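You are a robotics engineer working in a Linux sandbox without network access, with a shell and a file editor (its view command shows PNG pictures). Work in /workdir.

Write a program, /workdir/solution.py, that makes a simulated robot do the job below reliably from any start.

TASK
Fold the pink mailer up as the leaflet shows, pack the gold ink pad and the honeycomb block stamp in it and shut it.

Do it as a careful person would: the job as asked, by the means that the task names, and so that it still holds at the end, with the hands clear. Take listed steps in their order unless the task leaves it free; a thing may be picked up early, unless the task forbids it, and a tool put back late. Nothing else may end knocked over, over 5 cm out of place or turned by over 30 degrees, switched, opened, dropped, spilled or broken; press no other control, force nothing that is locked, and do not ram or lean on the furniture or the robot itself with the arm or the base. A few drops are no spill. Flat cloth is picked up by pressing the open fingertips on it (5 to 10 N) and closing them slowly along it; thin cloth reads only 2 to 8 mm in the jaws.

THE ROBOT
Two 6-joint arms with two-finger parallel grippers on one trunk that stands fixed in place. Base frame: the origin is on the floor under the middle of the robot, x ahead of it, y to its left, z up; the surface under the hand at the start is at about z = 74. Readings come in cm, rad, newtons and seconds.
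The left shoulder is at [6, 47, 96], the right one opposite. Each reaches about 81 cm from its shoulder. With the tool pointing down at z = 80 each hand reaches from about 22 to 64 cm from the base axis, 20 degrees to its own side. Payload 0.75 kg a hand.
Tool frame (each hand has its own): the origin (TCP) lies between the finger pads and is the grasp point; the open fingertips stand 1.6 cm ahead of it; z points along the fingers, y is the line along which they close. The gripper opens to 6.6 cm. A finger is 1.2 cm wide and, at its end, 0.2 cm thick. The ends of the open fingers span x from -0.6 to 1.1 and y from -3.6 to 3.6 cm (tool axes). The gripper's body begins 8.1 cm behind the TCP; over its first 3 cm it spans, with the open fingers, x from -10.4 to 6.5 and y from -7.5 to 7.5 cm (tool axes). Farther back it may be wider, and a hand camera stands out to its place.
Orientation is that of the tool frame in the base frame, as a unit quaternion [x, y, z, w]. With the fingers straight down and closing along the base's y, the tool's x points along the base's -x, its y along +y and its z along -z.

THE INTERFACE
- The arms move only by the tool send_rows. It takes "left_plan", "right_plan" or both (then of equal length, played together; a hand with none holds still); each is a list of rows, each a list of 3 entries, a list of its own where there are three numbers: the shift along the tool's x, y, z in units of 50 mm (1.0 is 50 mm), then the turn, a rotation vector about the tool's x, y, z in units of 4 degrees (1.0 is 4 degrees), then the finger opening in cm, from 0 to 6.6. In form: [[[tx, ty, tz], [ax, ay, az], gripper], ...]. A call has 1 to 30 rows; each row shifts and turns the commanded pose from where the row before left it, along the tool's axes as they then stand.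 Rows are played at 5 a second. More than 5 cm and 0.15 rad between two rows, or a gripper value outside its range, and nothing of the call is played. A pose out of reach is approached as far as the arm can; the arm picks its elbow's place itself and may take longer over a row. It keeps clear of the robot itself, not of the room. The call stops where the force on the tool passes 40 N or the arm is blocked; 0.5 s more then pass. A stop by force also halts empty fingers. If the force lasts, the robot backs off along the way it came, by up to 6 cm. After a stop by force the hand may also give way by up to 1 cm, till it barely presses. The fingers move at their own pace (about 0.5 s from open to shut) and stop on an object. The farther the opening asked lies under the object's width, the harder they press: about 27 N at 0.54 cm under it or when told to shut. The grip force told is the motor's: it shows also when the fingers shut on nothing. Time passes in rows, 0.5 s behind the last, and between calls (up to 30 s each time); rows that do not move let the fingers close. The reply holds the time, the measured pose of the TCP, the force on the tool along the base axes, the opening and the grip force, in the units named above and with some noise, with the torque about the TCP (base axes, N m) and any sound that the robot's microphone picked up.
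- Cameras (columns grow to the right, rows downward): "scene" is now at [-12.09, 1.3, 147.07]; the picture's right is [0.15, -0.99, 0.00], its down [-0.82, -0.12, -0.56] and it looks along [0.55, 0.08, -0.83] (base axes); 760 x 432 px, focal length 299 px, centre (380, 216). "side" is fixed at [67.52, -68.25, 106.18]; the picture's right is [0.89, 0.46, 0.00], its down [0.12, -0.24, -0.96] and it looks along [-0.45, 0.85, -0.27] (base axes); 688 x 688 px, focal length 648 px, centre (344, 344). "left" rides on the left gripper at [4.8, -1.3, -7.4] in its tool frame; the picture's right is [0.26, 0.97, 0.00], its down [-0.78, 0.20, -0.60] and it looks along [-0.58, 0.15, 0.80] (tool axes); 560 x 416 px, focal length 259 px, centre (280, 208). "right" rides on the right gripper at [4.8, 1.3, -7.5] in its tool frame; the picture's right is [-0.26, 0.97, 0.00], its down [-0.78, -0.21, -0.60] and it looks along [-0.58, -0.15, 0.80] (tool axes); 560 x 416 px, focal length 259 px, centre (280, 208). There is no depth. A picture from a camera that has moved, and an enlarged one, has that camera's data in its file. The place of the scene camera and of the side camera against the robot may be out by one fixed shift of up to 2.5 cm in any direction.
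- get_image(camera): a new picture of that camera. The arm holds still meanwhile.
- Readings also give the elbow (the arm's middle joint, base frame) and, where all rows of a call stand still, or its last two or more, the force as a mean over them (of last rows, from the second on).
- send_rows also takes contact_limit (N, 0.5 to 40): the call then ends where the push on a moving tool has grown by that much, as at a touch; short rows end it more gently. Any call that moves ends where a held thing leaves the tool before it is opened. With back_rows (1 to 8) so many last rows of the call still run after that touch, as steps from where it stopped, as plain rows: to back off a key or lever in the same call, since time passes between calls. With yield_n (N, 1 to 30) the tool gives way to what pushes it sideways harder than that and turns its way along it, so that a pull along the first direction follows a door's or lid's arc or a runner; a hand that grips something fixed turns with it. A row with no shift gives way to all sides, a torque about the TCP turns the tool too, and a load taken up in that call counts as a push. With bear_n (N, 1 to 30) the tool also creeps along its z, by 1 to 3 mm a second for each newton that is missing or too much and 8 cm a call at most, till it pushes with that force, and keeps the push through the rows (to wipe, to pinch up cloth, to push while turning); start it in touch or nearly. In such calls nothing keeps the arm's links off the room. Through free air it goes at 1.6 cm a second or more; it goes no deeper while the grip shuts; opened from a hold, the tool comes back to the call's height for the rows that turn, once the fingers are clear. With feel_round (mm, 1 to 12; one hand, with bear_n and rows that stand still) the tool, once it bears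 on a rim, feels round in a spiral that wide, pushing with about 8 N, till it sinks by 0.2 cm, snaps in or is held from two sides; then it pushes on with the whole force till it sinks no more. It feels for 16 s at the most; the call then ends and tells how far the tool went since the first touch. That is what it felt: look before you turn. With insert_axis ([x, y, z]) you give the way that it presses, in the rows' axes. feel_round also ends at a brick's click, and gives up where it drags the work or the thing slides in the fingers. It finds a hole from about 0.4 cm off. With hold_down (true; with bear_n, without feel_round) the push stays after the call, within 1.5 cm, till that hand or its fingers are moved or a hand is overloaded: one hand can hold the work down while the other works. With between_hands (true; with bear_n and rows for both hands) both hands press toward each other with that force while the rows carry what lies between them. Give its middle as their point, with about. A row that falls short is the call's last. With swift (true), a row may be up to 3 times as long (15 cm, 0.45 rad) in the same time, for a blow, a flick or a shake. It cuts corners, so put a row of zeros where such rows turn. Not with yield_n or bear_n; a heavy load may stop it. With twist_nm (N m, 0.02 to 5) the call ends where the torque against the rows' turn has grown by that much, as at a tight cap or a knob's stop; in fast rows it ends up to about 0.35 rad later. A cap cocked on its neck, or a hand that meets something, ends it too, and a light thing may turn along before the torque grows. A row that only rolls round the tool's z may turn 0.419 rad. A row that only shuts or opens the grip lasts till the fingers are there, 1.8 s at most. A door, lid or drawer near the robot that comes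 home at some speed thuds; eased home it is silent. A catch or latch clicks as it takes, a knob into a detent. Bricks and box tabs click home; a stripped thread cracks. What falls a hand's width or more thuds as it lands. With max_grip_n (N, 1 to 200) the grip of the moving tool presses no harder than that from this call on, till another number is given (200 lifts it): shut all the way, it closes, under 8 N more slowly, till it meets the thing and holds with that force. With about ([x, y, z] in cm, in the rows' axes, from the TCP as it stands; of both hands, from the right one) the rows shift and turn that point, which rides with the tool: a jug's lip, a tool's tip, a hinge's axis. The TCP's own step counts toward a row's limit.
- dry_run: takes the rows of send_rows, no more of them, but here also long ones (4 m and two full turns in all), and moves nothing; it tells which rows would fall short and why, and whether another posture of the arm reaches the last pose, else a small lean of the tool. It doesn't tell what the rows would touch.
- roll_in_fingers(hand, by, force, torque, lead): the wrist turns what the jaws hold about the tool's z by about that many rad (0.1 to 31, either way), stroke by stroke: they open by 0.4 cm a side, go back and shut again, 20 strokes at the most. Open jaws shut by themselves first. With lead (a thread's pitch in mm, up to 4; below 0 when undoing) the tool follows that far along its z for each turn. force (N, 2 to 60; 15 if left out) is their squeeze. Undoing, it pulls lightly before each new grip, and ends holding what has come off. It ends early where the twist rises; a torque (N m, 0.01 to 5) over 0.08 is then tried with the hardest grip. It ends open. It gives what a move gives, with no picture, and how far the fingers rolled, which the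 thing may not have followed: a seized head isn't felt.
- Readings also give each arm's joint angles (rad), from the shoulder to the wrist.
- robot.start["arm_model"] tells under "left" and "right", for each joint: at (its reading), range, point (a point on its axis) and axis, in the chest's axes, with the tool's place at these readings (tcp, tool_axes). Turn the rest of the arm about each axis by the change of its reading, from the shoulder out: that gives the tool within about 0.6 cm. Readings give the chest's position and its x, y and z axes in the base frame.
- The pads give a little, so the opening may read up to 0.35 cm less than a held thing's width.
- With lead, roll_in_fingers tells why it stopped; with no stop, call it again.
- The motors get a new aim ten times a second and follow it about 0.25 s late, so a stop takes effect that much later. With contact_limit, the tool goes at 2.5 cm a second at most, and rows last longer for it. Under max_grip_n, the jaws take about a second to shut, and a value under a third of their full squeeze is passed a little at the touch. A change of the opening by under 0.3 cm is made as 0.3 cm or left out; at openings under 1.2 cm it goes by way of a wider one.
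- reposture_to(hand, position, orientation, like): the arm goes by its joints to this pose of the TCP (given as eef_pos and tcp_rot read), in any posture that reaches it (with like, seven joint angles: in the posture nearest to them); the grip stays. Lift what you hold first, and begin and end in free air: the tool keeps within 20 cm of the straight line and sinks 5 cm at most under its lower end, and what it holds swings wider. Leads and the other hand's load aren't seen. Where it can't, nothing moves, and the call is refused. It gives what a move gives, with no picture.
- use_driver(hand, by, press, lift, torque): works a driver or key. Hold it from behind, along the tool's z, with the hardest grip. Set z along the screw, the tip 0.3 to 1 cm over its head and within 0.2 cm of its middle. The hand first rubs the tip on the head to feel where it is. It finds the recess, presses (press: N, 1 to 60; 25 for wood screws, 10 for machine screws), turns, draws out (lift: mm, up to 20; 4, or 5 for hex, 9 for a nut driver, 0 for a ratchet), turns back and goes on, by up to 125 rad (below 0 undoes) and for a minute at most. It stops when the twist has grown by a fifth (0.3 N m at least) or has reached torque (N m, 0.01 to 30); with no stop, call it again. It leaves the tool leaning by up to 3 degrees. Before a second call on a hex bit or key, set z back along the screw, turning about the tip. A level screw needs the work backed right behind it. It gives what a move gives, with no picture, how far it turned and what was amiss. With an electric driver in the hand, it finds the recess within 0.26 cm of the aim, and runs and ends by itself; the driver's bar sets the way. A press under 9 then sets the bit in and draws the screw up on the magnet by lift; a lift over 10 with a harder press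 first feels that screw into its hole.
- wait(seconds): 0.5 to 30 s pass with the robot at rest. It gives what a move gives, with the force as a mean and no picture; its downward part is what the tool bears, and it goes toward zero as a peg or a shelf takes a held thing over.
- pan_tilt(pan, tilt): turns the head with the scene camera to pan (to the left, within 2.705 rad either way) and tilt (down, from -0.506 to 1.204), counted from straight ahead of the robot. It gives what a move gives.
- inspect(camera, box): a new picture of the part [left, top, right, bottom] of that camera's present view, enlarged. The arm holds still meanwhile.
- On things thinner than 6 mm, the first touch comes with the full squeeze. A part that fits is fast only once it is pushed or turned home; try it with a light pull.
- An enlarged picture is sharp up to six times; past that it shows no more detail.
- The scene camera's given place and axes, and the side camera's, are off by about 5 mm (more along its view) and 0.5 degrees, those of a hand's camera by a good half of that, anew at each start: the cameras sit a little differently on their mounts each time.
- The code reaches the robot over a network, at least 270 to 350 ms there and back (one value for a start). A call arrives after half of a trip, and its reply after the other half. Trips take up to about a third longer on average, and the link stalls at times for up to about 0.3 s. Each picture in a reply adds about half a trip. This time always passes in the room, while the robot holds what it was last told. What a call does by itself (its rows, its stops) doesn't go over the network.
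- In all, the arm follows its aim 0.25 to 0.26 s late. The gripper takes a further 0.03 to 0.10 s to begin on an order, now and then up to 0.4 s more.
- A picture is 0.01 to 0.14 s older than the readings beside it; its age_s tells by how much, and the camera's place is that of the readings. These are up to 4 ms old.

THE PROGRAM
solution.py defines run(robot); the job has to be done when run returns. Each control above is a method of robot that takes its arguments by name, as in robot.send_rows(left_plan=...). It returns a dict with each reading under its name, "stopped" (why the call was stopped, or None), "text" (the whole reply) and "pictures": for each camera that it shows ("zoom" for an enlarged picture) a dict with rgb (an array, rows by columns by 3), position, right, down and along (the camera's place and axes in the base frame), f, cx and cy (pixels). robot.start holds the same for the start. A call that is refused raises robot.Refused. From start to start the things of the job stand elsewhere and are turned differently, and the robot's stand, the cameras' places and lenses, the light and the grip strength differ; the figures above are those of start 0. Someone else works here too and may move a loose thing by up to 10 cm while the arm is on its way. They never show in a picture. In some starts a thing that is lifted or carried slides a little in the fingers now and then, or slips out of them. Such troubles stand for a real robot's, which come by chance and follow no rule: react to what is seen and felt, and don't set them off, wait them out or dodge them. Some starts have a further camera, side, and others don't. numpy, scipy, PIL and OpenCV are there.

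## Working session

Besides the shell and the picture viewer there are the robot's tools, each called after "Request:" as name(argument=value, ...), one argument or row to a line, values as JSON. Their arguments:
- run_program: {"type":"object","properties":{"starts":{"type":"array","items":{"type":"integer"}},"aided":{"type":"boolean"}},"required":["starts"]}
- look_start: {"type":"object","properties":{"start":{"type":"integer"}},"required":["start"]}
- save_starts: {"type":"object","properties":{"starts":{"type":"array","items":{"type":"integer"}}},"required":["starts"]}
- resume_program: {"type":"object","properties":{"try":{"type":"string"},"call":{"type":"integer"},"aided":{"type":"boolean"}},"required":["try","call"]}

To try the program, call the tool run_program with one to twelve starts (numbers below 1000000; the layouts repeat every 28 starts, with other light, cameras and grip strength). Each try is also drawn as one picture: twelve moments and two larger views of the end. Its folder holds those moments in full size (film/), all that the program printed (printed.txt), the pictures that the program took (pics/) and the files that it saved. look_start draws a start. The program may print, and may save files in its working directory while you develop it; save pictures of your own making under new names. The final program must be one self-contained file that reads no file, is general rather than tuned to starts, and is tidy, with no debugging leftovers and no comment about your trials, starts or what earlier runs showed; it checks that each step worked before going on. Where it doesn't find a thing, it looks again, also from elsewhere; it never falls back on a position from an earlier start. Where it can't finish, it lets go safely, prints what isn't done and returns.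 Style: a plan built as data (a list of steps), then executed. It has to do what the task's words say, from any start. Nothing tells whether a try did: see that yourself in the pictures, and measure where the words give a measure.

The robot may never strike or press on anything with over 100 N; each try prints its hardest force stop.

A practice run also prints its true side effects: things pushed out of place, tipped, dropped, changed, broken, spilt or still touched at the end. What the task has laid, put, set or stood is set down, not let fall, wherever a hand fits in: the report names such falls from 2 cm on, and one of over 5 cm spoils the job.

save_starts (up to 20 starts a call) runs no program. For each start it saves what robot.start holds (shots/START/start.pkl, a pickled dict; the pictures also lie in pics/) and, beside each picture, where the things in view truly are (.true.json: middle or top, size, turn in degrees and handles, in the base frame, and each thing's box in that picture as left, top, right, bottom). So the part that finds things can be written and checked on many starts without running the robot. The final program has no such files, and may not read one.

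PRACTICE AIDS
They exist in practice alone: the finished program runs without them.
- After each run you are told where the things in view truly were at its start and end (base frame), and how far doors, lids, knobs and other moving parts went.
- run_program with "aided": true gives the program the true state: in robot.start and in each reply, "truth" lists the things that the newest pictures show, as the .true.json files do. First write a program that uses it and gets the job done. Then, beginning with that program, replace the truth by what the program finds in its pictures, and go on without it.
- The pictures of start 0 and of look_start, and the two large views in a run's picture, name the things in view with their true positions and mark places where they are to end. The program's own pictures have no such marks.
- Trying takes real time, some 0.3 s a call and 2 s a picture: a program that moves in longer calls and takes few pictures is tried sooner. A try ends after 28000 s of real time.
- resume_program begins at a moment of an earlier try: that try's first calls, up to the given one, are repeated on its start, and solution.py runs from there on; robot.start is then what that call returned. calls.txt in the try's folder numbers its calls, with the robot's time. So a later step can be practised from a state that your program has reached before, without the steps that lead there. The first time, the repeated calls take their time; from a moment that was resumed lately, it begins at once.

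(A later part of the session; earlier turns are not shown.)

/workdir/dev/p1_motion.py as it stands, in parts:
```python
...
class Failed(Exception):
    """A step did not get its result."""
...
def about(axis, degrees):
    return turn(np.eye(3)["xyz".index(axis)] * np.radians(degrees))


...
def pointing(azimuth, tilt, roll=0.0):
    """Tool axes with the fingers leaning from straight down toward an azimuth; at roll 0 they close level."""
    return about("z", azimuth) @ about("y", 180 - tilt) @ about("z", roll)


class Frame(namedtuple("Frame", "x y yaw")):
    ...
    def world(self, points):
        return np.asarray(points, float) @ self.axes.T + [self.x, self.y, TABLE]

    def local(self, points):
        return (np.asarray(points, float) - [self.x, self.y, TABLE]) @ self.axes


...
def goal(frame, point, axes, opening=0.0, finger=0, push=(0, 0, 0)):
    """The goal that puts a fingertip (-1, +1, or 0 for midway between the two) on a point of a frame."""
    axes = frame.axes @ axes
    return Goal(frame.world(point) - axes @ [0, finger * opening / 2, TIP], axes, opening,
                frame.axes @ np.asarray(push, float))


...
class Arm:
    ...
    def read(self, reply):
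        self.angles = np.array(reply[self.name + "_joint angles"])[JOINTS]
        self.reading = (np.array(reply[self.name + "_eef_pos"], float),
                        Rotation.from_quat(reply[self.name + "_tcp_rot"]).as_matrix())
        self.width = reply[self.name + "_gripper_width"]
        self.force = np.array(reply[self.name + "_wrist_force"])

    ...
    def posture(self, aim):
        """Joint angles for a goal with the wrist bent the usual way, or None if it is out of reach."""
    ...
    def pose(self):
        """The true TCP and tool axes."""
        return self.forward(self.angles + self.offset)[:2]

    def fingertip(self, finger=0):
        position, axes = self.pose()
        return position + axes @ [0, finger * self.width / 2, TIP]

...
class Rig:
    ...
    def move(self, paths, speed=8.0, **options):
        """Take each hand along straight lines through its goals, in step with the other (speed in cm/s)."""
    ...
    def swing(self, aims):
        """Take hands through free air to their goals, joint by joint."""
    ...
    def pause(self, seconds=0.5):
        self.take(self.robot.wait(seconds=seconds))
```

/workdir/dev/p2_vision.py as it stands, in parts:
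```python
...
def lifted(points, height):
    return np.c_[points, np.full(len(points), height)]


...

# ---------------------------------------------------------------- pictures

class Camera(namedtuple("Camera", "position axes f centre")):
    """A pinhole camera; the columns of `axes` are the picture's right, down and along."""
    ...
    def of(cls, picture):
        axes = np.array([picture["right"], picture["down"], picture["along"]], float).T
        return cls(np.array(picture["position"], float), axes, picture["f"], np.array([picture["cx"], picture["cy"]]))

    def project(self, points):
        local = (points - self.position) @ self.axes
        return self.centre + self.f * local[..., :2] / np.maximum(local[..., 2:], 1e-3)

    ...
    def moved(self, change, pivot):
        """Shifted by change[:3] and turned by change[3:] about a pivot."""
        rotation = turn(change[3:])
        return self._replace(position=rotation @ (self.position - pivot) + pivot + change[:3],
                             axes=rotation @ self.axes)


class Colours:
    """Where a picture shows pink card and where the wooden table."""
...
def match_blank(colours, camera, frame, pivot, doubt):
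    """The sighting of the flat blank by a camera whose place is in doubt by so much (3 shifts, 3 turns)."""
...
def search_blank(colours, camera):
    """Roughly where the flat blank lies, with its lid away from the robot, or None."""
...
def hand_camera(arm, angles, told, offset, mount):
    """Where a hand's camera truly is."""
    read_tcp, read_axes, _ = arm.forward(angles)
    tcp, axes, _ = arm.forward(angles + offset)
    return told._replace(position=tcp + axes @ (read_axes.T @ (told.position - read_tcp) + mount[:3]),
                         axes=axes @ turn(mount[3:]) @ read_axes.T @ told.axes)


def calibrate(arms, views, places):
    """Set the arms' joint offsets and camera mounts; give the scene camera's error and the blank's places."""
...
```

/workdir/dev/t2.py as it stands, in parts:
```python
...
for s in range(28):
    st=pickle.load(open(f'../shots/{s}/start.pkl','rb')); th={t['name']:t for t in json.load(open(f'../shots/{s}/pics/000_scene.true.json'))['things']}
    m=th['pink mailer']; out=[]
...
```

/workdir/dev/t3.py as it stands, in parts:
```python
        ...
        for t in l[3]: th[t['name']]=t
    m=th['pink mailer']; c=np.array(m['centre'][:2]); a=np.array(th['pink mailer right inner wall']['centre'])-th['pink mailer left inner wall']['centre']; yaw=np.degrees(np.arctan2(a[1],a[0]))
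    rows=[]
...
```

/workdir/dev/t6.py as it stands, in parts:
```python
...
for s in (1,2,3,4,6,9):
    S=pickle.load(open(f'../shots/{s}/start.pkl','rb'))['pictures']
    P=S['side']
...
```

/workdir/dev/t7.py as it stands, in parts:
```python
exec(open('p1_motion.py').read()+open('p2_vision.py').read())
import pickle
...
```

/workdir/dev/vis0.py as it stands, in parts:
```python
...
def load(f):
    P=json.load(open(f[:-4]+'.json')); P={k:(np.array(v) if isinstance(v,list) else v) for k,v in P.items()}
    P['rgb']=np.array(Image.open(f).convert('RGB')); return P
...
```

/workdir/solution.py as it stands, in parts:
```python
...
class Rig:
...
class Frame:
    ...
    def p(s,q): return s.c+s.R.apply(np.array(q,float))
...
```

```bash
cd /workdir/dev; cat > t8.py <<'E'
exec(open('p1_motion.py').read()+open('p2_vision.py').read())
import pickle,json
from PIL import Image
ims=[]
for s in range(28):
    st=pickle.load(open(f'../shots/{s}/start.pkl','rb')); P=st['pictures']['scene']; cam=Camera.of(P)
    th={t['name']:t for t in json.load(open(f'../shots/{s}/pics/000_scene.true.json'))['things']}; m=th['pink mailer']
    F=search_blank(Colours(P['rgb']),cam); d=np.array(F[:2])-m['centre'][:2] if F else np.zeros(2)
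    if not F: print(s,'none')
    k=2.6; g=np.mgrid[75:10:-1/k,62:-58:-1/k].transpose(1,2,0)
    uv=cam.project(np.concatenate([g+d,np.full(g.shape[:2]+(1,),74)],-1)).astype(np.float32)
    im=cv2.remap(P['rgb'],uv[...,0],uv[...,1],cv2.INTER_LINEAR)
    for x in (55,60): im[int((75-x)*k),::3]=(0,0,255)
    im[::3,int(62*k)]=(0,0,255)
    cv2.putText(im,str(s),(2,14),0,.5,(255,255,0)); ims.append(im)
ims+= [ims[0]*0]*2
Image.fromarray(np.vstack([np.hstack(ims[i:i+5]) for i in range(0,30,5)])).save('m1.png')
E
python3 t8.py
```

```text
(no output)
```

View /workdir/dev/m1.png

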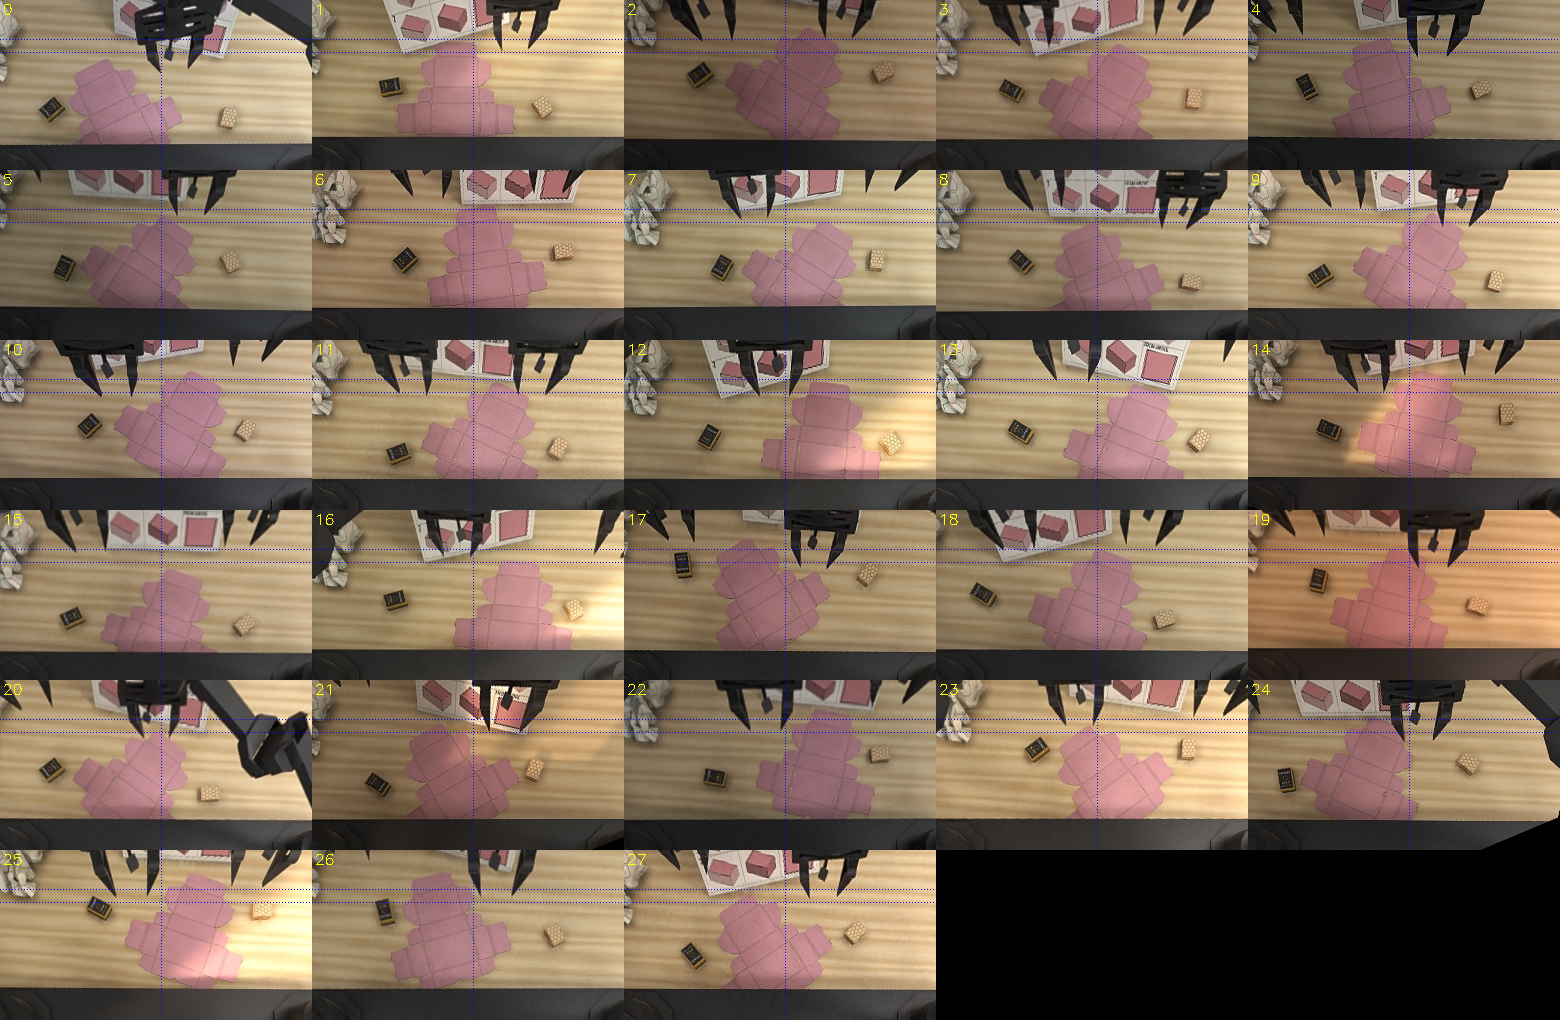

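```bash
cd /workdir/dev
cat > p3_job.py <<'E'


# ---------------------------------------------------------------- the job

HEAD_TILT = 0.95
FLAT_PLACE = Frame(26.0, 0.0, -90.0)      # the flat blank lies clear of the leaflet here
WORK_PLACE = Frame(35.0, 0.0, -90.0)      # with its lid up it stands clear of the robot's deck here
ROOM = Frame(0.0, 0.0, 0.0)

# Looks at the blank for the calibration, as the right hand takes them:
# azimuth, tilt and roll of the tool, the point looked at (mailer's frame) and the TCP's height over it.
CALIBRATION_LOOKS = [(60, 10, 0, (3, 5), 22), (90, 35, 0, (2, 4), 11), (90, 30, -90, (6, 10), 13),
                     (30, 20, 0, (4, 10), 13), (90, 30, 90, (6, 2), 14), (125, 25, 0, (4, 6), 14),
                     (90, 10, 150, (12, 5), 15), (80, 10, -130, (12, 5), 15)]


class Job:
    def __init__(self, robot):
        self.robot = robot
        self.rig = Rig(robot)
        self.overview = None              # the scene camera, not enlarged
        self.scene_error = np.zeros(6)
        self.frame = None                 # where the mailer is
        self.views, self.places = [], []

    # ------------------------------------------------ moving

    def at(self, side, x, y, z, azimuth, tilt, roll=0.0, opening=0.0, finger=0, push=(0, 0, 0)):
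        """A goal in the mailer's frame, given for its right side and mirrored for the left."""
        axes = pointing(azimuth if side > 0 else 180 - azimuth, tilt, side * roll)
        return goal(self.frame, (side * x, y, z), axes, opening, side * finger, np.multiply(push, (side, 1, 1)))

    def rise(self, arms, height):
        paths = {}
        for arm in arms:
            aim = arm.aim()
            paths[arm] = [aim._replace(position=aim.position + UP * max(0, TABLE + height - aim.position[2]),
                                       push=np.zeros(3))]
        self.rig.move(paths, 12)

    def park(self, arms=None, height=14):
        arms = arms or self.rig.arms
        self.rise(arms, height)
        self.rig.swing({arm: goal(ROOM, (30, -arm.side * 38, 22), pointing(arm.side * 60, 10), arm.opening)
                        for arm in arms})

    # ------------------------------------------------ looking

    def scene(self, corners):
        """An enlarged scene picture that holds these points: its colours and the camera as told."""
        pixels = self.overview.moved(self.scene_error, self.overview.position).project(corners)
        size = 2 * self.overview.centre
        middle = (pixels.min(0) + pixels.max(0)) / 2
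        half = min((np.ptp(pixels, axis=0) / size).max(), 1) * size / 2
        middle = np.clip(middle, half, size - half)
        box = [int(v) for v in np.r_[middle - half, middle + half]]
        picture = self.robot.inspect(camera="scene", box=box)["pictures"]["zoom"]
        return Colours(picture["rgb"]), Camera.of(picture)

    def find_blank(self):
        """Find the flat blank with the scene camera and keep the view for the calibration."""
        colours, told = self.scene(ROOM.world([(15, -45, 0), (15, 45, 0), (70, 0, 0)]))
        frame = search_blank(colours, told.moved(self.scene_error, told.position))
        if frame is None:
            raise Failed("the flat mailer is not to be seen")
        colours, told = self.scene(frame.world(lifted(OUTLINE * 1.15, 0)))
        sighting = match_blank(colours, told.moved(self.scene_error, told.position), frame, frame.world((0, 0, 0)),
                               np.array([1, 1, 1.5, 0.01, 0.01, 0.04]))
        if sighting is None:
            raise Failed("the mailer's outline is not clear")
        self.places.append(frame)
        self.views.append(View(None, None, told, sighting, len(self.places) - 1))
        self.refit()

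    def refit(self):
        self.scene_error, self.places, self.rest = calibrate(self.rig.arms, self.views, self.places)
        self.frame = self.places[-1]

    def look_by_hand(self, arm, looks):
        for azimuth, tilt, roll, point, height in looks:
            axes = pointing(arm.side * azimuth, tilt, arm.side * roll)
            sight = axes @ [-0.35, 0, 0.93]
            position = self.frame.world((arm.side * point[0], point[1], 0)) + sight * height / sight[2]
            position[0] = np.clip(position[0], 27, 46)
            while arm.posture(Goal(position, axes, OPEN, np.zeros(3))) is None and arm.side * position[1] > -30:
                position[1] -= 2 * arm.side
            self.rig.swing({arm: Goal(position, axes, OPEN, np.zeros(3))})
            self.rig.pause()
            picture = self.robot.get_image(camera=arm.name)["pictures"][arm.name]
            told = Camera.of(picture)
            sighting = match_blank(Colours(picture["rgb"]), hand_camera(arm, arm.angles, told, arm.offset, arm.mount),
                                   self.frame, arm.pose()[0], np.array([1.5, 1.5, 0.7, 0.05, 0.05, 0.05]))
            if sighting is not None:
                self.views.append(View(arm, arm.angles, told, sighting, len(self.places) - 1))
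        self.park([arm])
        self.refit()

    # ------------------------------------------------ steps

    def get_ready(self):
        self.park()
        self.robot.pan_tilt(pan=0.0, tilt=HEAD_TILT)
        self.overview = Camera.of(self.robot.get_image(camera="scene")["pictures"]["scene"])

    def calibrate_hands(self):
        self.find_blank()
        for arm in self.rig.arms:
            self.look_by_hand(arm, CALIBRATION_LOOKS)

    def slide(self, spots, places, force=7):
        """Press both hands on the mailer and slide it through places."""
        def hands(frame, z, push):
            return {arm: goal(frame, (arm.side * spots[0], spots[1], z), frame.axes.T @ pointing(arm.side * 70, 30),
                              push=(0, 0, -push)) for arm in self.rig.arms}

        start = self.frame
        self.rig.swing(hands(start, 10, 0))
        stages = [hands(start, 2, 0), hands(start, 0.6, 0), hands(start, 0.6, force)]
        for place in places:
            stages += [hands(Frame(*(np.array(start) + part * np.subtract(place, start))), 0.6, force)
                       for part in (0.25, 0.5, 0.75, 1)]
            start = place
        stages += [hands(start, 0.6, 0), hands(start, 3, 0)]
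        self.rig.move({arm: [stage[arm] for stage in stages] for arm in self.rig.arms}, 5)
        self.frame = start
        self.park()

    def square_blank(self):
        self.slide((12, 9), [self.frame._replace(x=min(self.frame.x, FLAT_PLACE.x + 2)), FLAT_PLACE])
        self.find_blank()
E
cat > hooks.py <<'E'


# ---------------------------------------------------------------- dev hooks
import pickle, base64, zlib, traceback
np.set_printoptions(precision=2, suppress=True, linewidth=200)
SHORT={'front wall':'F','back wall':'B','lid':'lid','tuck flap':'tuck'}
for _s in ('left','right'):
    for _k,_v in {'front ear':'fe','back ear':'be','outer wall':'out','wall top':'top','inner wall':'in','lid wing':'wing'}.items(): SHORT[_s+' '+_k]=_s[0].upper()+_v
class Spy:
    def __init__(s,robot,calls): s._r=robot; s.start=robot.start; s.Refused=robot.Refused; s.calls=calls; s.last=robot.start; s.truth={}; s.log=[]; s.note(robot.start); s.job=None
    def note(s,r):
        s.fresh=set()
        for t in r.get('truth') or []: s.truth[t['name']]=t; s.fresh.add(t['name'])
    def __getattr__(s,n):
        f=getattr(s._r,n)
        def call(**k):
            r=f(**k); s.calls+=1; s.note(r); s.last=r
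            if n=='send_rows':
                known=('t:','left','right','chest','head','stops so')
                extra=[l for l in r['text'].split('\n') if not l.startswith(known)]
                if extra: print('  [%d]'%s.calls,' / '.join(extra)[:300])
                s.log.append({a.name:(a.command,a.target.copy(),a.offset.copy(),a.lead.copy(),a.push.copy(),r[a.name+'_joint angles'],r[a.name+'_wrist_force'],r[a.name+'_wrist_torque']) for a in s.job.rig.arms})
            return r
        return call
def tframe(j):
    T=j.robot.truth; m=T['pink mailer']; yaw=m['yaw']
    ps={'left outer wall':(-9.32,0),'right outer wall':(9.32,0),'front wall':(0,-5.9),'back wall':(0,5.9)}
    A=[(ps[k],T['pink mailer '+k]['pivot'][:2]) for k in ps if 'pink mailer '+k in j.robot.fresh]+[((0,0),m['centre'][:2])]
    a=np.array([x[0] for x in A],float); b=np.array([x[1] for x in A])
    if len(A)>2:
        a0,b0=a-a.mean(0),b-b.mean(0); y=np.degrees(np.arctan2((a0[:,0]*b0[:,1]-a0[:,1]*b0[:,0]).sum(),(a0*b0).sum())); yaw=np.clip(y,yaw-.5,yaw+.5)
    return Frame(*(b-a@about('z',yaw)[:2,:2].T).mean(0),yaw)
def tie(j): j.tied=np.subtract(j.frame,tframe(j))
def sync(j): j.frame=Frame(*(np.add(tframe(j),j.tied)))
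def ang(j,k): return next(j.robot.truth['pink mailer '+n]['now'] for n,v in SHORT.items() if v==k)
def st(j,tag='',arms=(),finger=0):
    R=j.robot; m=R.truth.get('pink mailer')
    h=' '.join('%s%s=%d'%(SHORT[n[12:]],'' if n in R.fresh else '?',round(t['now'])) for n,t in sorted(R.truth.items()) if 'now' in t and n[12:] in SHORT and abs(t['now'])>=1.5)
    s=' '.join('%s%s e%s F%s w%.2f'%(a.name[0],np.round(j.frame.local(a.fingertip(finger*a.side)),1),np.round(j.frame.axes.T@(a.pose()[0]-a.aim().position),1),np.round(j.frame.axes.T@a.force).astype(int),a.width) for a in arms)
    print('%d %s |'%(R.calls,tag),h,'|',m and (m['centre'],m['yaw'],m['tilt']),s)
def snap(j,q=(0,0,4),half=16,cam='scene'):
    c=j.overview if cam=='scene' else j.side_cam; p=j.frame.world(q); u,v=c.project(p); hw=half*c.f/((p-c.position)@c.axes[:,2]); W,H=2*c.centre; hh=hw*H/W
    j.robot.inspect(camera=cam,box=[max(0,int(u-hw)),max(0,int(v-hh)),min(int(W),int(u+hw)),min(int(H),int(v+hh))])
class P_(pickle.Pickler):
    def persistent_id(s,o): return 'robot' if isinstance(o,Spy) else None
    def reducer_override(s,o):
        return NotImplemented
def plain(o,arms):
    if isinstance(o,Arm): return ('@arm',o.name)
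    if isinstance(o,tuple) and hasattr(o,'_fields'): return ('@nt',type(o).__name__,[plain(x,arms) for x in o])
    if isinstance(o,list): return [plain(x,arms) for x in o]
    if isinstance(o,dict): return {k:plain(x,arms) for k,x in o.items()}
    return o
def unplain(o,j):
    if isinstance(o,tuple) and len(o) and isinstance(o[0],str):
        if o[0]=='@arm': return getattr(j.rig,o[1])
        if o[0]=='@nt': return globals()[o[1]](*[unplain(x,j) for x in o[2]])
    if isinstance(o,list): return [unplain(x,j) for x in o]
    if isinstance(o,dict): return {k:unplain(x,j) for k,x in o.items()}
    return o
def save(j,name):
    d=dict(calls=j.robot.calls,truth=j.robot.truth,start={k:v for k,v in j.robot.start.items() if k not in('pictures','truth')},
           job=plain({k:v for k,v in vars(j).items() if k not in('robot','rig')},None),arms=[dict(vars(a)) for a in j.rig.arms])
    pickle.dump(d,open('st_%s.pkl'%name,'wb')); print('SAVED',name,'call',j.robot.calls)
def begin(robot):
    d=pickle.loads(zlib.decompress(base64.b64decode(STATE))) if STATE else None
    R=Spy(robot,d['calls'] if d else 0)
    if d: R.start=d['start']; R.truth={**d['truth'],**R.truth}
    j=Job(R); R.job=j
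    if d:
        for a,v in zip(j.rig.arms,d['arms']): vars(a).update(v)
        vars(j).update(unplain(d['job'],j))
    elif 'side' in robot.start['pictures']: j.side_cam=Camera.of(robot.start['pictures']['side'])
    return j
def run(robot):
    j=begin(robot)
    try: experiment(j)
    except Exception: print(traceback.format_exc()[-900:])
    pickle.dump(j.robot.log,open('log.pkl','wb'))
E
cat > build.sh <<'E'
#!/bin/bash
# build.sh experiment.py [state.pkl]
cd /workdir/dev
cat p[0-9]_*.py hooks.py $1 > ../solution.py
if [ -n "$2" ]; then python3 -c "
import zlib,base64,pickle,sys
b=open('/workdir/runs/$2','rb').read(); print('STATE=%r'%base64.b64encode(zlib.compress(b)).decode()); print('resume at call',pickle.loads(b)['calls'],file=sys.stderr)" >> ../solution.py; else echo "STATE=None" >> ../solution.py; fi
python3 -m py_compile ../solution.py
E
chmod +x build.sh; cat > x1.py <<'E'
def experiment(j):
    j.get_ready(); j.calibrate_hands(); print(len(j.views),j.rest,np.array(j.frame),np.array(tframe(j)),[len(v.sighting.points) for v in j.views])
    for a in j.rig.arms: print(np.degrees(a.offset),a.mount[:3])
    j.square_blank(); print(j.rest,np.array(j.frame),np.array(tframe(j))); tie(j); st(j,'',j.rig.arms)
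    save(j,'flat')
    # tracking and stiffness data
    for a in j.rig.arms:
        s=a.side
        for az,tilt,roll in ((160,30,0),(180,10,90)):
            j.rig.swing({a:j.at(s,5,4,8,az,tilt,roll)})
            for q in ((5,4,3),(7,4,3),(7,6,3),(7,6,5),(4,3,5),(4,3,1.5)):
                j.rig.move({a:[j.at(s,*q,az,tilt,roll)]},5); st(j,'free',[a])
            for f in (0,10,20):
                j.rig.move({a:[j.at(s,4,3,0.6 if roll==0 else 0.35,az,tilt,roll,push=(0,0,-f))]},5); st(j,'push %d'%f,[a])
            j.rise([a],8)
        j.park([a])
E
./build.sh x1.py
```

```text
(no output)
```

Request:
run_program(
  starts=[3],
  aided=true,
)

```text
start 3: the program ran to its end; ended at 234 s after 117 calls; force stops 0; side effects: none; picture: runs/009_start3/film.png
truly, at the start (base frame, cm): pink mailer middle [29.5, 0.7, 74.1], turned -120.0 degrees; gold ink pad middle [39.5, 32.0, 74.9], turned 152.0 degrees; pink mailer inside top [29.8, 0.5, 74.3], turned -120.0 degrees; honeycomb block stamp middle [36.8, -35.5, 74.9], turned -96.0 degrees; pink mailer right lid wing middle [39.8, -17.2, 74.1], turned to 0.0 degrees (shut 90.0, open 0.0); pink mailer right back ear middle [31.4, -13.8, 74.1], turned to 0.0 degrees (shut 90.0, open 0.0); pink mailer lid middle [44.9, -8.1, 74.1], turned to -0.0 degrees (shut 90.0, open 0.0); pink mailer left front ear middle [27.6, 15.2, 74.1], turned to -0.0 degrees (shut 90.0, open 0.0); pink mailer left outer wall middle [35.6, 11.5, 74.1], turned to -0.0 degrees (shut 90.0, open 0.0); pink mailer left wall top middle [37.3, 14.4, 74.1], turned to 0.0 degrees (shut 90.0, open 0.0); pink mailer back wall middle [37.3, -3.7, 74.1], turned to -0.0 degrees (shut 90.0, open 0.0); pink mailer left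 inner wall middle [39.0, 17.3, 74.1], turned to 0.0 degrees (shut 90.0, open 0.0); pink mailer tuck flap middle [52.2, -12.3, 74.1], turned to -0.0 degrees (shut 90.0, open 0.0); pink mailer right outer wall middle [23.3, -10.1, 74.1], turned to -0.0 degrees (shut 90.0, open 0.0); pink mailer right wall top middle [21.7, -13.0, 74.1], turned to 0.0 degrees (shut 90.0, open 0.0); pink mailer right inner wall middle [20.0, -15.9, 74.1], turned to 0.0 degrees (shut 90.0, open 0.0)
truly, at the end (base frame, cm): pink mailer middle [25.1, 0.7, 74.2], turned -95.0 degrees; gold ink pad middle [39.5, 32.0, 74.9], turned 152.0 degrees; pink mailer inside top [25.5, 0.7, 74.3], turned -95.0 degrees; honeycomb block stamp middle [36.8, -35.5, 74.9], turned -96.0 degrees; pink mailer left inner wall middle [26.8, 19.8, 74.2], turned to -0.0 degrees (shut 90.0, open 0.0); pink mailer right inner wall middle [23.4, -18.3, 74.2], turned to 0.0 degrees (shut 90.0, open 0.0); pink mailer left wall top middle [26.5, 16.4, 74.2], turned to -0.0 degrees (shut 90.0, open 0.0); pink mailer right wall top middle [23.7, -15.0, 74.1], turned to 0.0 degrees (shut 90.0, open 0.0); pink mailer left outer wall middle [26.2, 13.1, 74.2], turned to 0.0 degrees (shut 90.0, open 0.0); pink mailer right back ear middle [32.8, -11.6, 74.2], turned to 0.1 degrees (shut 90.0, open 0.0); pink mailer right outer wall middle [24.0, -11.6, 74.1], turned to -0.0 degrees (shut 90.0, open 0.0); pink mailer left back ear middle [34.9, 11.5, 74.2], turned to 0.2 degrees (shut 90.0, open 0.0); pink mailer left front ear middle [17.4, 13.1, 74.2], turned to 0.0 degrees (shut 90.0, open 0.0); pink mailer right lid wing middle [41.9, -11.3, 74.2], turned to 0.0 degrees (shut 90.0, open 0.0); pink mailer right front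 ear middle [15.3, -10.0, 74.2], turned to 0.0 degrees (shut 90.0, open 0.0); napkin middle [58.0, 56.1, 76.7], its own corners [[47.9, 66.7, 78.5], [51.7, 53.0, 74.0], [67.2, 46.6, 74.8], [73.1, 54.7, 75.5]], 23% lying open
truly, parts that move: pink mailer right lid wing turns from 90 (shut) to 0 (open) degrees: 0 at the start, 0 to 0 on the way, 0 at the end; pink mailer right back ear turns from 90 (shut) to 0 (open) degrees: 0 at the start, 0 to 0.1 on the way, 0.1 at the end; pink mailer lid turns from 90 (shut) to 0 (open) degrees: -0 at the start, -0 to -0 on the way, -0 at the end; pink mailer left front ear turns from 90 (shut) to 0 (open) degrees: -0 at the start, -0 to -0 on the way, 0 at the end; pink mailer left outer wall turns from 90 (shut) to 0 (open) degrees: -0 at the start, -0 to 0.1 on the way, 0 at the end; pink mailer left wall top turns from 90 (shut) to 0 (open) degrees: 0 at the start, 0 to 0 on the way, -0 at the end; pink mailer back wall turns from 90 (shut) to 0 (open) degrees: -0 at the start, -0 to -0 on the way, 0 at the end; pink mailer left inner wall turns from 90 (shut) to 0 (open) degrees: 0 at the start, 0 to 0 on the way, -0 at the end
  3.1] e[0.  0.1 0.1] F[ 1 -1  3] w0.00
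83 free |  | ([26.2, 1.5, 74.2], -95.0, 0) l[-6.9  4.2  2.6] e[ 0.1  0.2 -0.4] F[ 6  6 -4] w0.00
84 free |  | ([26.2, 1.5, 74.2], -95.0, 0) l[-6.7  6.2  3.1] e[0.3 0.2 0.1] F[-4 -5  2] w0.00
85 free |  | ([26.2, 1.5, 74.2], -95.0, 0) l[-6.9  6.1  4.6] e[ 0.1  0.1 -0.4] F[ 1  1 -4] w0.00
86 free |  | ([26.2, 1.5, 74.2], -95.0, 0) l[-3.7  3.3  5. ] e[0.3 0.3 0. ] F[-4 -4  2] w0.00
87 free |  | ([26.2, 1.5, 74.2], -95.0, 0) l[-3.7  2.9  1.6] e[ 0.3 -0.1  0.1] F[1 0 3] w0.00
88 push 0 |  | ([26.2, 1.5, 74.1], -95.0, 0) l[-3.7  3.   0.4] e[ 0.3 -0.   0. ] F[0 0 5] w0.00
89 push 10 |  | ([26.2, 1.5, 74.1], -95.0, 0) l[-3.6  3.   0.4] e[0.4 0.  0.1] F[ 2  2 15] w0.00
90 push 20 |  | ([26.2, 1.5, 74.1], -95.0, 0) l[-3.7  3.1  0.5] e[0.3 0.1 0.1] F[ 1  0 22] w0.00
95 free |  | ([25.9, 2.1, 74.1], -95.0, 0) r[5.1 4.  2.9] e[ 0.1  0.  -0. ] F[-1 -1  4] w0.00
96 free |  | ([25.9, 2.1, 74.1], -95.0, 0) r[7.1 4.2 2.8] e[ 0.1  0.2 -0.2] F[-6  2 -5] w0.00
97 free |  | ([25.9, 2.1, 74.1], -95.0, 0) r[7.1 6.2 3.1] e[0.1 0.2 0.1] F[ 5 -3  2] w0.00
98 free |  | ([25.9, 2.1, 74.1], -95.0, 0) r[7.2 6.1 4.9] e[ 0.2  0.1 -0.1] F[ 1  1 -5] w0.00
99 free |  | ([25.9, 2.1, 74.1], -95.0, 0) r[4.1 3.3 5.2] e[0.1 0.3 0.2] F[ 6 -1  3] w0.00
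100 free |  | ([25.9, 2.1, 74.1], -95.0, 0) r[3.8 3.2 1.7] e[-0.2  0.2  0.2] F[ 4 -2  3] w0.00
101 push 0 |  | ([25.9, 2.1, 74.1], -95.0, 0) r[3.8 3.3 0.9] e[-0.2  0.3  0.3] F[ 2 -2  3] w0.00
102 push 10 |  | ([25.9, 2.1, 74.1], -95.0, 0) r[3.9 3.2 0.7] e[-0.1  0.2  0.1] F[-2  1  8] w0.00
103 push 20 |  | ([25.8, 2.0, 74.1], -95.0, 0) r[4.  3.1 0.6] e[-0.   0.1  0. ] F[-7  5 15] w0.00
106 free |  | ([25.4, 1.3, 74.1], -95.0, 0) r[5.  4.1 3.2] e[0.  0.1 0.2] F[1 0 3] w0.00
107 free |  | ([25.4, 1.3, 74.1], -95.0, 0) r[7.1 4.  2.9] e[ 0.1  0.  -0.1] F[-8  2 -4] w0.00
108 free |  | ([25.4, 1.3, 74.1], -95.0, 0) r[7.  6.  3.4] e[0.  0.  0.4] F[ 6 -4  1] w0.00
109 free |  | ([25.4, 1.3, 74.1], -95.0, 0) r[7.2 6.1 4.7] e[ 0.2  0.1 -0.2] F[-1  0 -4] w0.00
110 free |  | ([25.4, 1.3, 74.1], -95.0, 0) r[4.1 3.2 5.2] e[0.1 0.2 0.2] F[ 8 -2  1] w0.00
111 free |  | ([25.4, 1.3, 74.1], -95.0, 0) r[4.1 3.1 1.6] e[0.1 0.1 0.1] F[-1  0  2] w0.00
112 push 0 |  | ([25.4, 1.3, 74.1], -95.0, 0) r[4.1 3.1 0.4] e[0.1 0.1 0.1] F[1 0 2] w0.00
113 push 10 |  | ([25.4, 1.3, 74.1], -95.0, 0) r[4.2 3.  0.2] e[ 0.2  0.  -0.1] F[ 1  1 13] w0.00
114 push 20 |  | ([25.4, 1.3, 74.1], -95.0, 0) r[4.3 3.  0.2] e[ 0.2  0.  -0.1] F[-6  3 18] w0.00
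```

```bash
cd /workdir; ls dev runs; cat dev/p1_motion.py
```

```text
dev:
a1.png
a2.png
build.sh
e1.py
e2.py
e3.py
e4.py
e5.py
fits.pkl
geom.py
hooks.py
kin.py
lib0.py
m1.png
m2.png
mont.py
p1_motion.py
p2_vision.py
p3_job.py
summ.py
t1.py
t2.py
t3.py
t4.py
t5.py
t6.py
t7.py
t8.py
vis0.py
x1.py

runs:
003_start26
004_start26
005_start26
006_start26
007_start26
008_start14
008_start26
008_start6
009_start3
import time
from collections import namedtuple

import cv2
import numpy as np
from scipy.ndimage import map_coordinates
from scipy.optimize import least_squares, minimize
from scipy.spatial.transform import Rotation

TABLE = 74.0                    # height of the table top (all lengths in cm)
TIP = 1.6                       # fingertips ahead of the TCP
OPEN = 6.6                      # widest opening of a gripper
UP = np.array([0.0, 0.0, 1.0])
JOINTS = [0, 1, 3, 4, 5, 6]     # the six moving joints among the seven that are read
JOINT_LAG = np.radians([0.28, 0.45, 0.5, 0.4, 0.3, 0.4])        # how far friction holds a joint back
JOINT_STIFFNESS = np.array([160.0, 260.0, 180.0, 40.0, 40.0, 15.0])  # N m per rad


class Failed(Exception):
    """A step did not get its result."""


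# ---------------------------------------------------------------- geometry

def turn(vector):
    """Rotation matrix of a rotation vector (rad)."""
    return cv2.Rodrigues(np.asarray(vector, float))[0]


def turn_vector(matrix):
    return Rotation.from_matrix(matrix).as_rotvec()


def about(axis, degrees):
    return turn(np.eye(3)["xyz".index(axis)] * np.radians(degrees))


def polar(radius, degrees):
    return radius * np.cos(np.radians(degrees)), radius * np.sin(np.radians(degrees))


def pointing(azimuth, tilt, roll=0.0):
    """Tool axes with the fingers leaning from straight down toward an azimuth; at roll 0 they close level."""
    return about("z", azimuth) @ about("y", 180 - tilt) @ about("z", roll)


class Frame(namedtuple("Frame", "x y yaw")):
    """A place on the table: origin and turn (degrees) in the base frame."""

    @property
    def axes(self):
        return about("z", self.yaw)

    def world(self, points):
        return np.asarray(points, float) @ self.axes.T + [self.x, self.y, TABLE]

    def local(self, points):
        return (np.asarray(points, float) - [self.x, self.y, TABLE]) @ self.axes


# Where a hand is to be: TCP, tool axes, opening, and the force (N) that it is to put on what it touches.
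Goal = namedtuple("Goal", "position axes opening push")


def goal(frame, point, axes, opening=0.0, finger=0, push=(0, 0, 0)):
    """The goal that puts a fingertip (-1, +1, or 0 for midway between the two) on a point of a frame."""
    axes = frame.axes @ axes
    return Goal(frame.world(point) - axes @ [0, finger * opening / 2, TIP], axes, opening,
                frame.axes @ np.asarray(push, float))


# ---------------------------------------------------------------- arms

class Arm:
    """One arm's kinematics. True joint angles are the read ones plus `offset`."""

    def __init__(self, name, start):
        model = start["arm_model"][name]
        chest = np.array(start["chest position"])
        self.name = name
        self.side = 1 if name == "right" else -1
        self.rest = np.array(model["at"])[JOINTS]
        self.limits = np.array(model["range"])[JOINTS] + [0.06, -0.06]
        self.points = np.array(model["point"])[JOINTS] + chest
        self.joint_axes = np.array([a / np.linalg.norm(a) for a in np.array(model["axis"])[JOINTS]])
        self.tcp = np.array(model["tcp"]) + chest
        self.tool = Rotation.from_matrix(np.array(model["tool_axes"]).T).as_matrix()
        self.offset = np.zeros(6)
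        self.mount = np.zeros(6)
        self.read(start)
        self.opening = float(np.clip(self.width, 0, OPEN))
        self.restart()

    def read(self, reply):
        self.angles = np.array(reply[self.name + "_joint angles"])[JOINTS]
        self.reading = (np.array(reply[self.name + "_eef_pos"], float),
                        Rotation.from_quat(reply[self.name + "_tcp_rot"]).as_matrix())
        self.width = reply[self.name + "_gripper_width"]
        self.force = np.array(reply[self.name + "_wrist_force"])

    def restart(self):
        """Go on from where the arm is, as the robot does after a stop."""
        self.command = self.reading
        self.target = self.angles + self.offset
        self.lead = np.zeros(6)
        self.push = np.zeros(3)

    def forward(self, angles):
        """TCP, tool axes and Jacobian."""
        axes, shift, points, lines = np.eye(3), np.zeros(3), [], []
        for point, axis, change in zip(self.points, self.joint_axes, angles - self.rest):
            points.append(axes @ point + shift)
            lines.append(axes @ axis)
            step = turn(lines[-1] * change)
            axes, shift = step @ axes, step @ (shift - points[-1]) + points[-1]
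        tcp, lines = axes @ self.tcp + shift, np.array(lines)
        return tcp, axes @ self.tool, np.vstack([np.cross(lines, tcp - points).T, lines.T])

    def inverse(self, position, axes, angles):
        """Joint angles near the given ones for a pose, and by how much (cm) they miss it."""
        weight = np.array([1, 1, 1, 12, 12, 12])
        for _ in range(80):
            tcp, tool, jacobian = self.forward(angles)
            error = np.r_[position - tcp, turn_vector(axes @ tool.T)] * weight
            if np.linalg.norm(error) < 0.01:
                break
            jacobian = jacobian * weight[:, None]
            step = np.linalg.solve(jacobian.T @ jacobian + 0.2 * np.eye(6), jacobian.T @ error)
            angles = np.clip(angles + step * min(1, 0.3 / np.abs(step).max()), *self.limits.T)
        return angles, np.linalg.norm(error)

    def posture(self, aim):
        """Joint angles for a goal with the wrist bent the usual way, or None if it is out of reach."""
        heading = np.arctan2(*(aim.position - self.points[0])[1::-1]) * self.joint_axes[0, 2]
        for roll in (0, -2, 2):
            angles, miss = self.inverse(aim.position, aim.axes, np.array([heading, 0.4, 1.6, 0, 1.0, roll]))
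            if miss < 0.05 and angles[4] > 0:
                return angles
        return None

    def pose(self):
        """The true TCP and tool axes."""
        return self.forward(self.angles + self.offset)[:2]

    def fingertip(self, finger=0):
        position, axes = self.pose()
        return position + axes @ [0, finger * self.width / 2, TIP]

    def aim(self):
        """The goal that the hand was last given."""
        return Goal(*self.forward(self.target)[:2], self.opening, self.push)

    def row(self, angles, opening, push):
        """The row that leads to true joint angles, allowing for joint friction and for a push."""
        change = angles - self.target
        self.lead = np.clip(self.lead + 3 * change, -JOINT_LAG, JOINT_LAG)
        self.target, self.opening, self.push = angles, opening, push
        give = self.forward(angles)[2][:3].T @ push / 100 / JOINT_STIFFNESS
        position, axes, _ = self.forward(angles - self.offset + self.lead + give)
        shift = self.command[1].T @ (position - self.command[0])
        rotation = turn_vector(self.command[1].T @ axes)
        shift *= min(1, 4.9 / max(np.linalg.norm(shift), 1e-9))
        rotation *= min(1, 0.148 / max(np.linalg.norm(rotation), 1e-9))
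        self.command = (self.command[0] + self.command[1] @ shift, self.command[1] @ turn(rotation))
        return [(shift / 5).tolist(), (np.degrees(rotation) / 4).tolist(), float(np.clip(opening, 0, OPEN))]


class Rig:
    """Moves the arms through goals."""

    def __init__(self, robot):
        self.robot = robot
        self.left, self.right = Arm("left", robot.start), Arm("right", robot.start)
        self.arms = (self.left, self.right)
        self.heard = ""

    def arm(self, side):
        return self.right if side > 0 else self.left

    def take(self, reply):
        for arm in self.arms:
            arm.read(reply)
        self.heard += reply["text"]
        return reply

    def play(self, tracks, **options):
        """Play lists of (joint angles, opening, push), one list per arm, all of one length."""
        length = len(next(iter(tracks.values())))
        for first in range(0, length, 30):
            plans = {arm.name + "_plan": [arm.row(*entry) for entry in track[first:first + 30]]
                     for arm, track in tracks.items()}
            reply = self.take(self.robot.send_rows(**plans, **options))
            if reply["stopped"]:
                for arm in tracks:
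                    arm.restart()
                raise Failed(reply["stopped"])

    def move(self, paths, speed=8.0, **options):
        """Take each hand along straight lines through its goals, in step with the other (speed in cm/s)."""
        last = {arm: arm.aim() for arm in paths}
        angles = {arm: arm.target for arm in paths}
        tracks = {arm: [] for arm in paths}
        for index in range(max(map(len, paths.values()))):
            aims = {arm: path[min(index, len(path) - 1)] for arm, path in paths.items()}
            turns = {arm: turn_vector(last[arm].axes.T @ aims[arm].axes) for arm in paths}
            rows = int(np.ceil(max(max(np.linalg.norm(aims[arm].position - last[arm].position) * 5 / speed,
                                       np.linalg.norm(turns[arm]) / 0.11,
                                       np.linalg.norm(aims[arm].push - last[arm].push) / 5,
                                       abs(aims[arm].opening - last[arm].opening) * 2 / speed, 1)
                                   for arm in paths) - 0.01))
            for arm in paths:
                a, b = last[arm], aims[arm]
                for part in np.arange(1, rows + 1) / rows:
                    angles[arm], miss = arm.inverse(a.position + part * (b.position - a.position),
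                                                    a.axes @ turn(part * turns[arm]), angles[arm])
                    if miss > 0.3:
                        raise Failed(f"the {arm.name} hand cannot reach {np.round(b.position)}")
                    tracks[arm].append((angles[arm], a.opening + part * (b.opening - a.opening),
                                        a.push + part * (b.push - a.push)))
            last = aims
        self.play(tracks, **options)

    def swing(self, aims):
        """Take hands through free air to their goals, joint by joint."""
        ends = {arm: arm.posture(aim) for arm, aim in aims.items()}
        rows = 1
        for arm, end in ends.items():
            if end is None:
                raise Failed(f"the {arm.name} hand cannot reach {np.round(aims[arm].position)}")
            for part in np.linspace(0, 1, 5):
                rate = arm.forward(arm.target + part * (end - arm.target))[2] @ (end - arm.target)
                rows = max(rows, np.linalg.norm(rate[:3]) / 3.5, np.linalg.norm(rate[3:]) / 0.12,
                           np.abs(end - arm.target).max() / 0.15)
        parts = np.linspace(0, 1, int(np.ceil(rows)) + 1)[1:]
        self.play({arm: [(arm.target + part * (end - arm.target), aims[arm].opening, np.zeros(3)) for part in parts]
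                   for arm, end in ends.items()})

    def pause(self, seconds=0.5):
        self.take(self.robot.wait(seconds=seconds))
```

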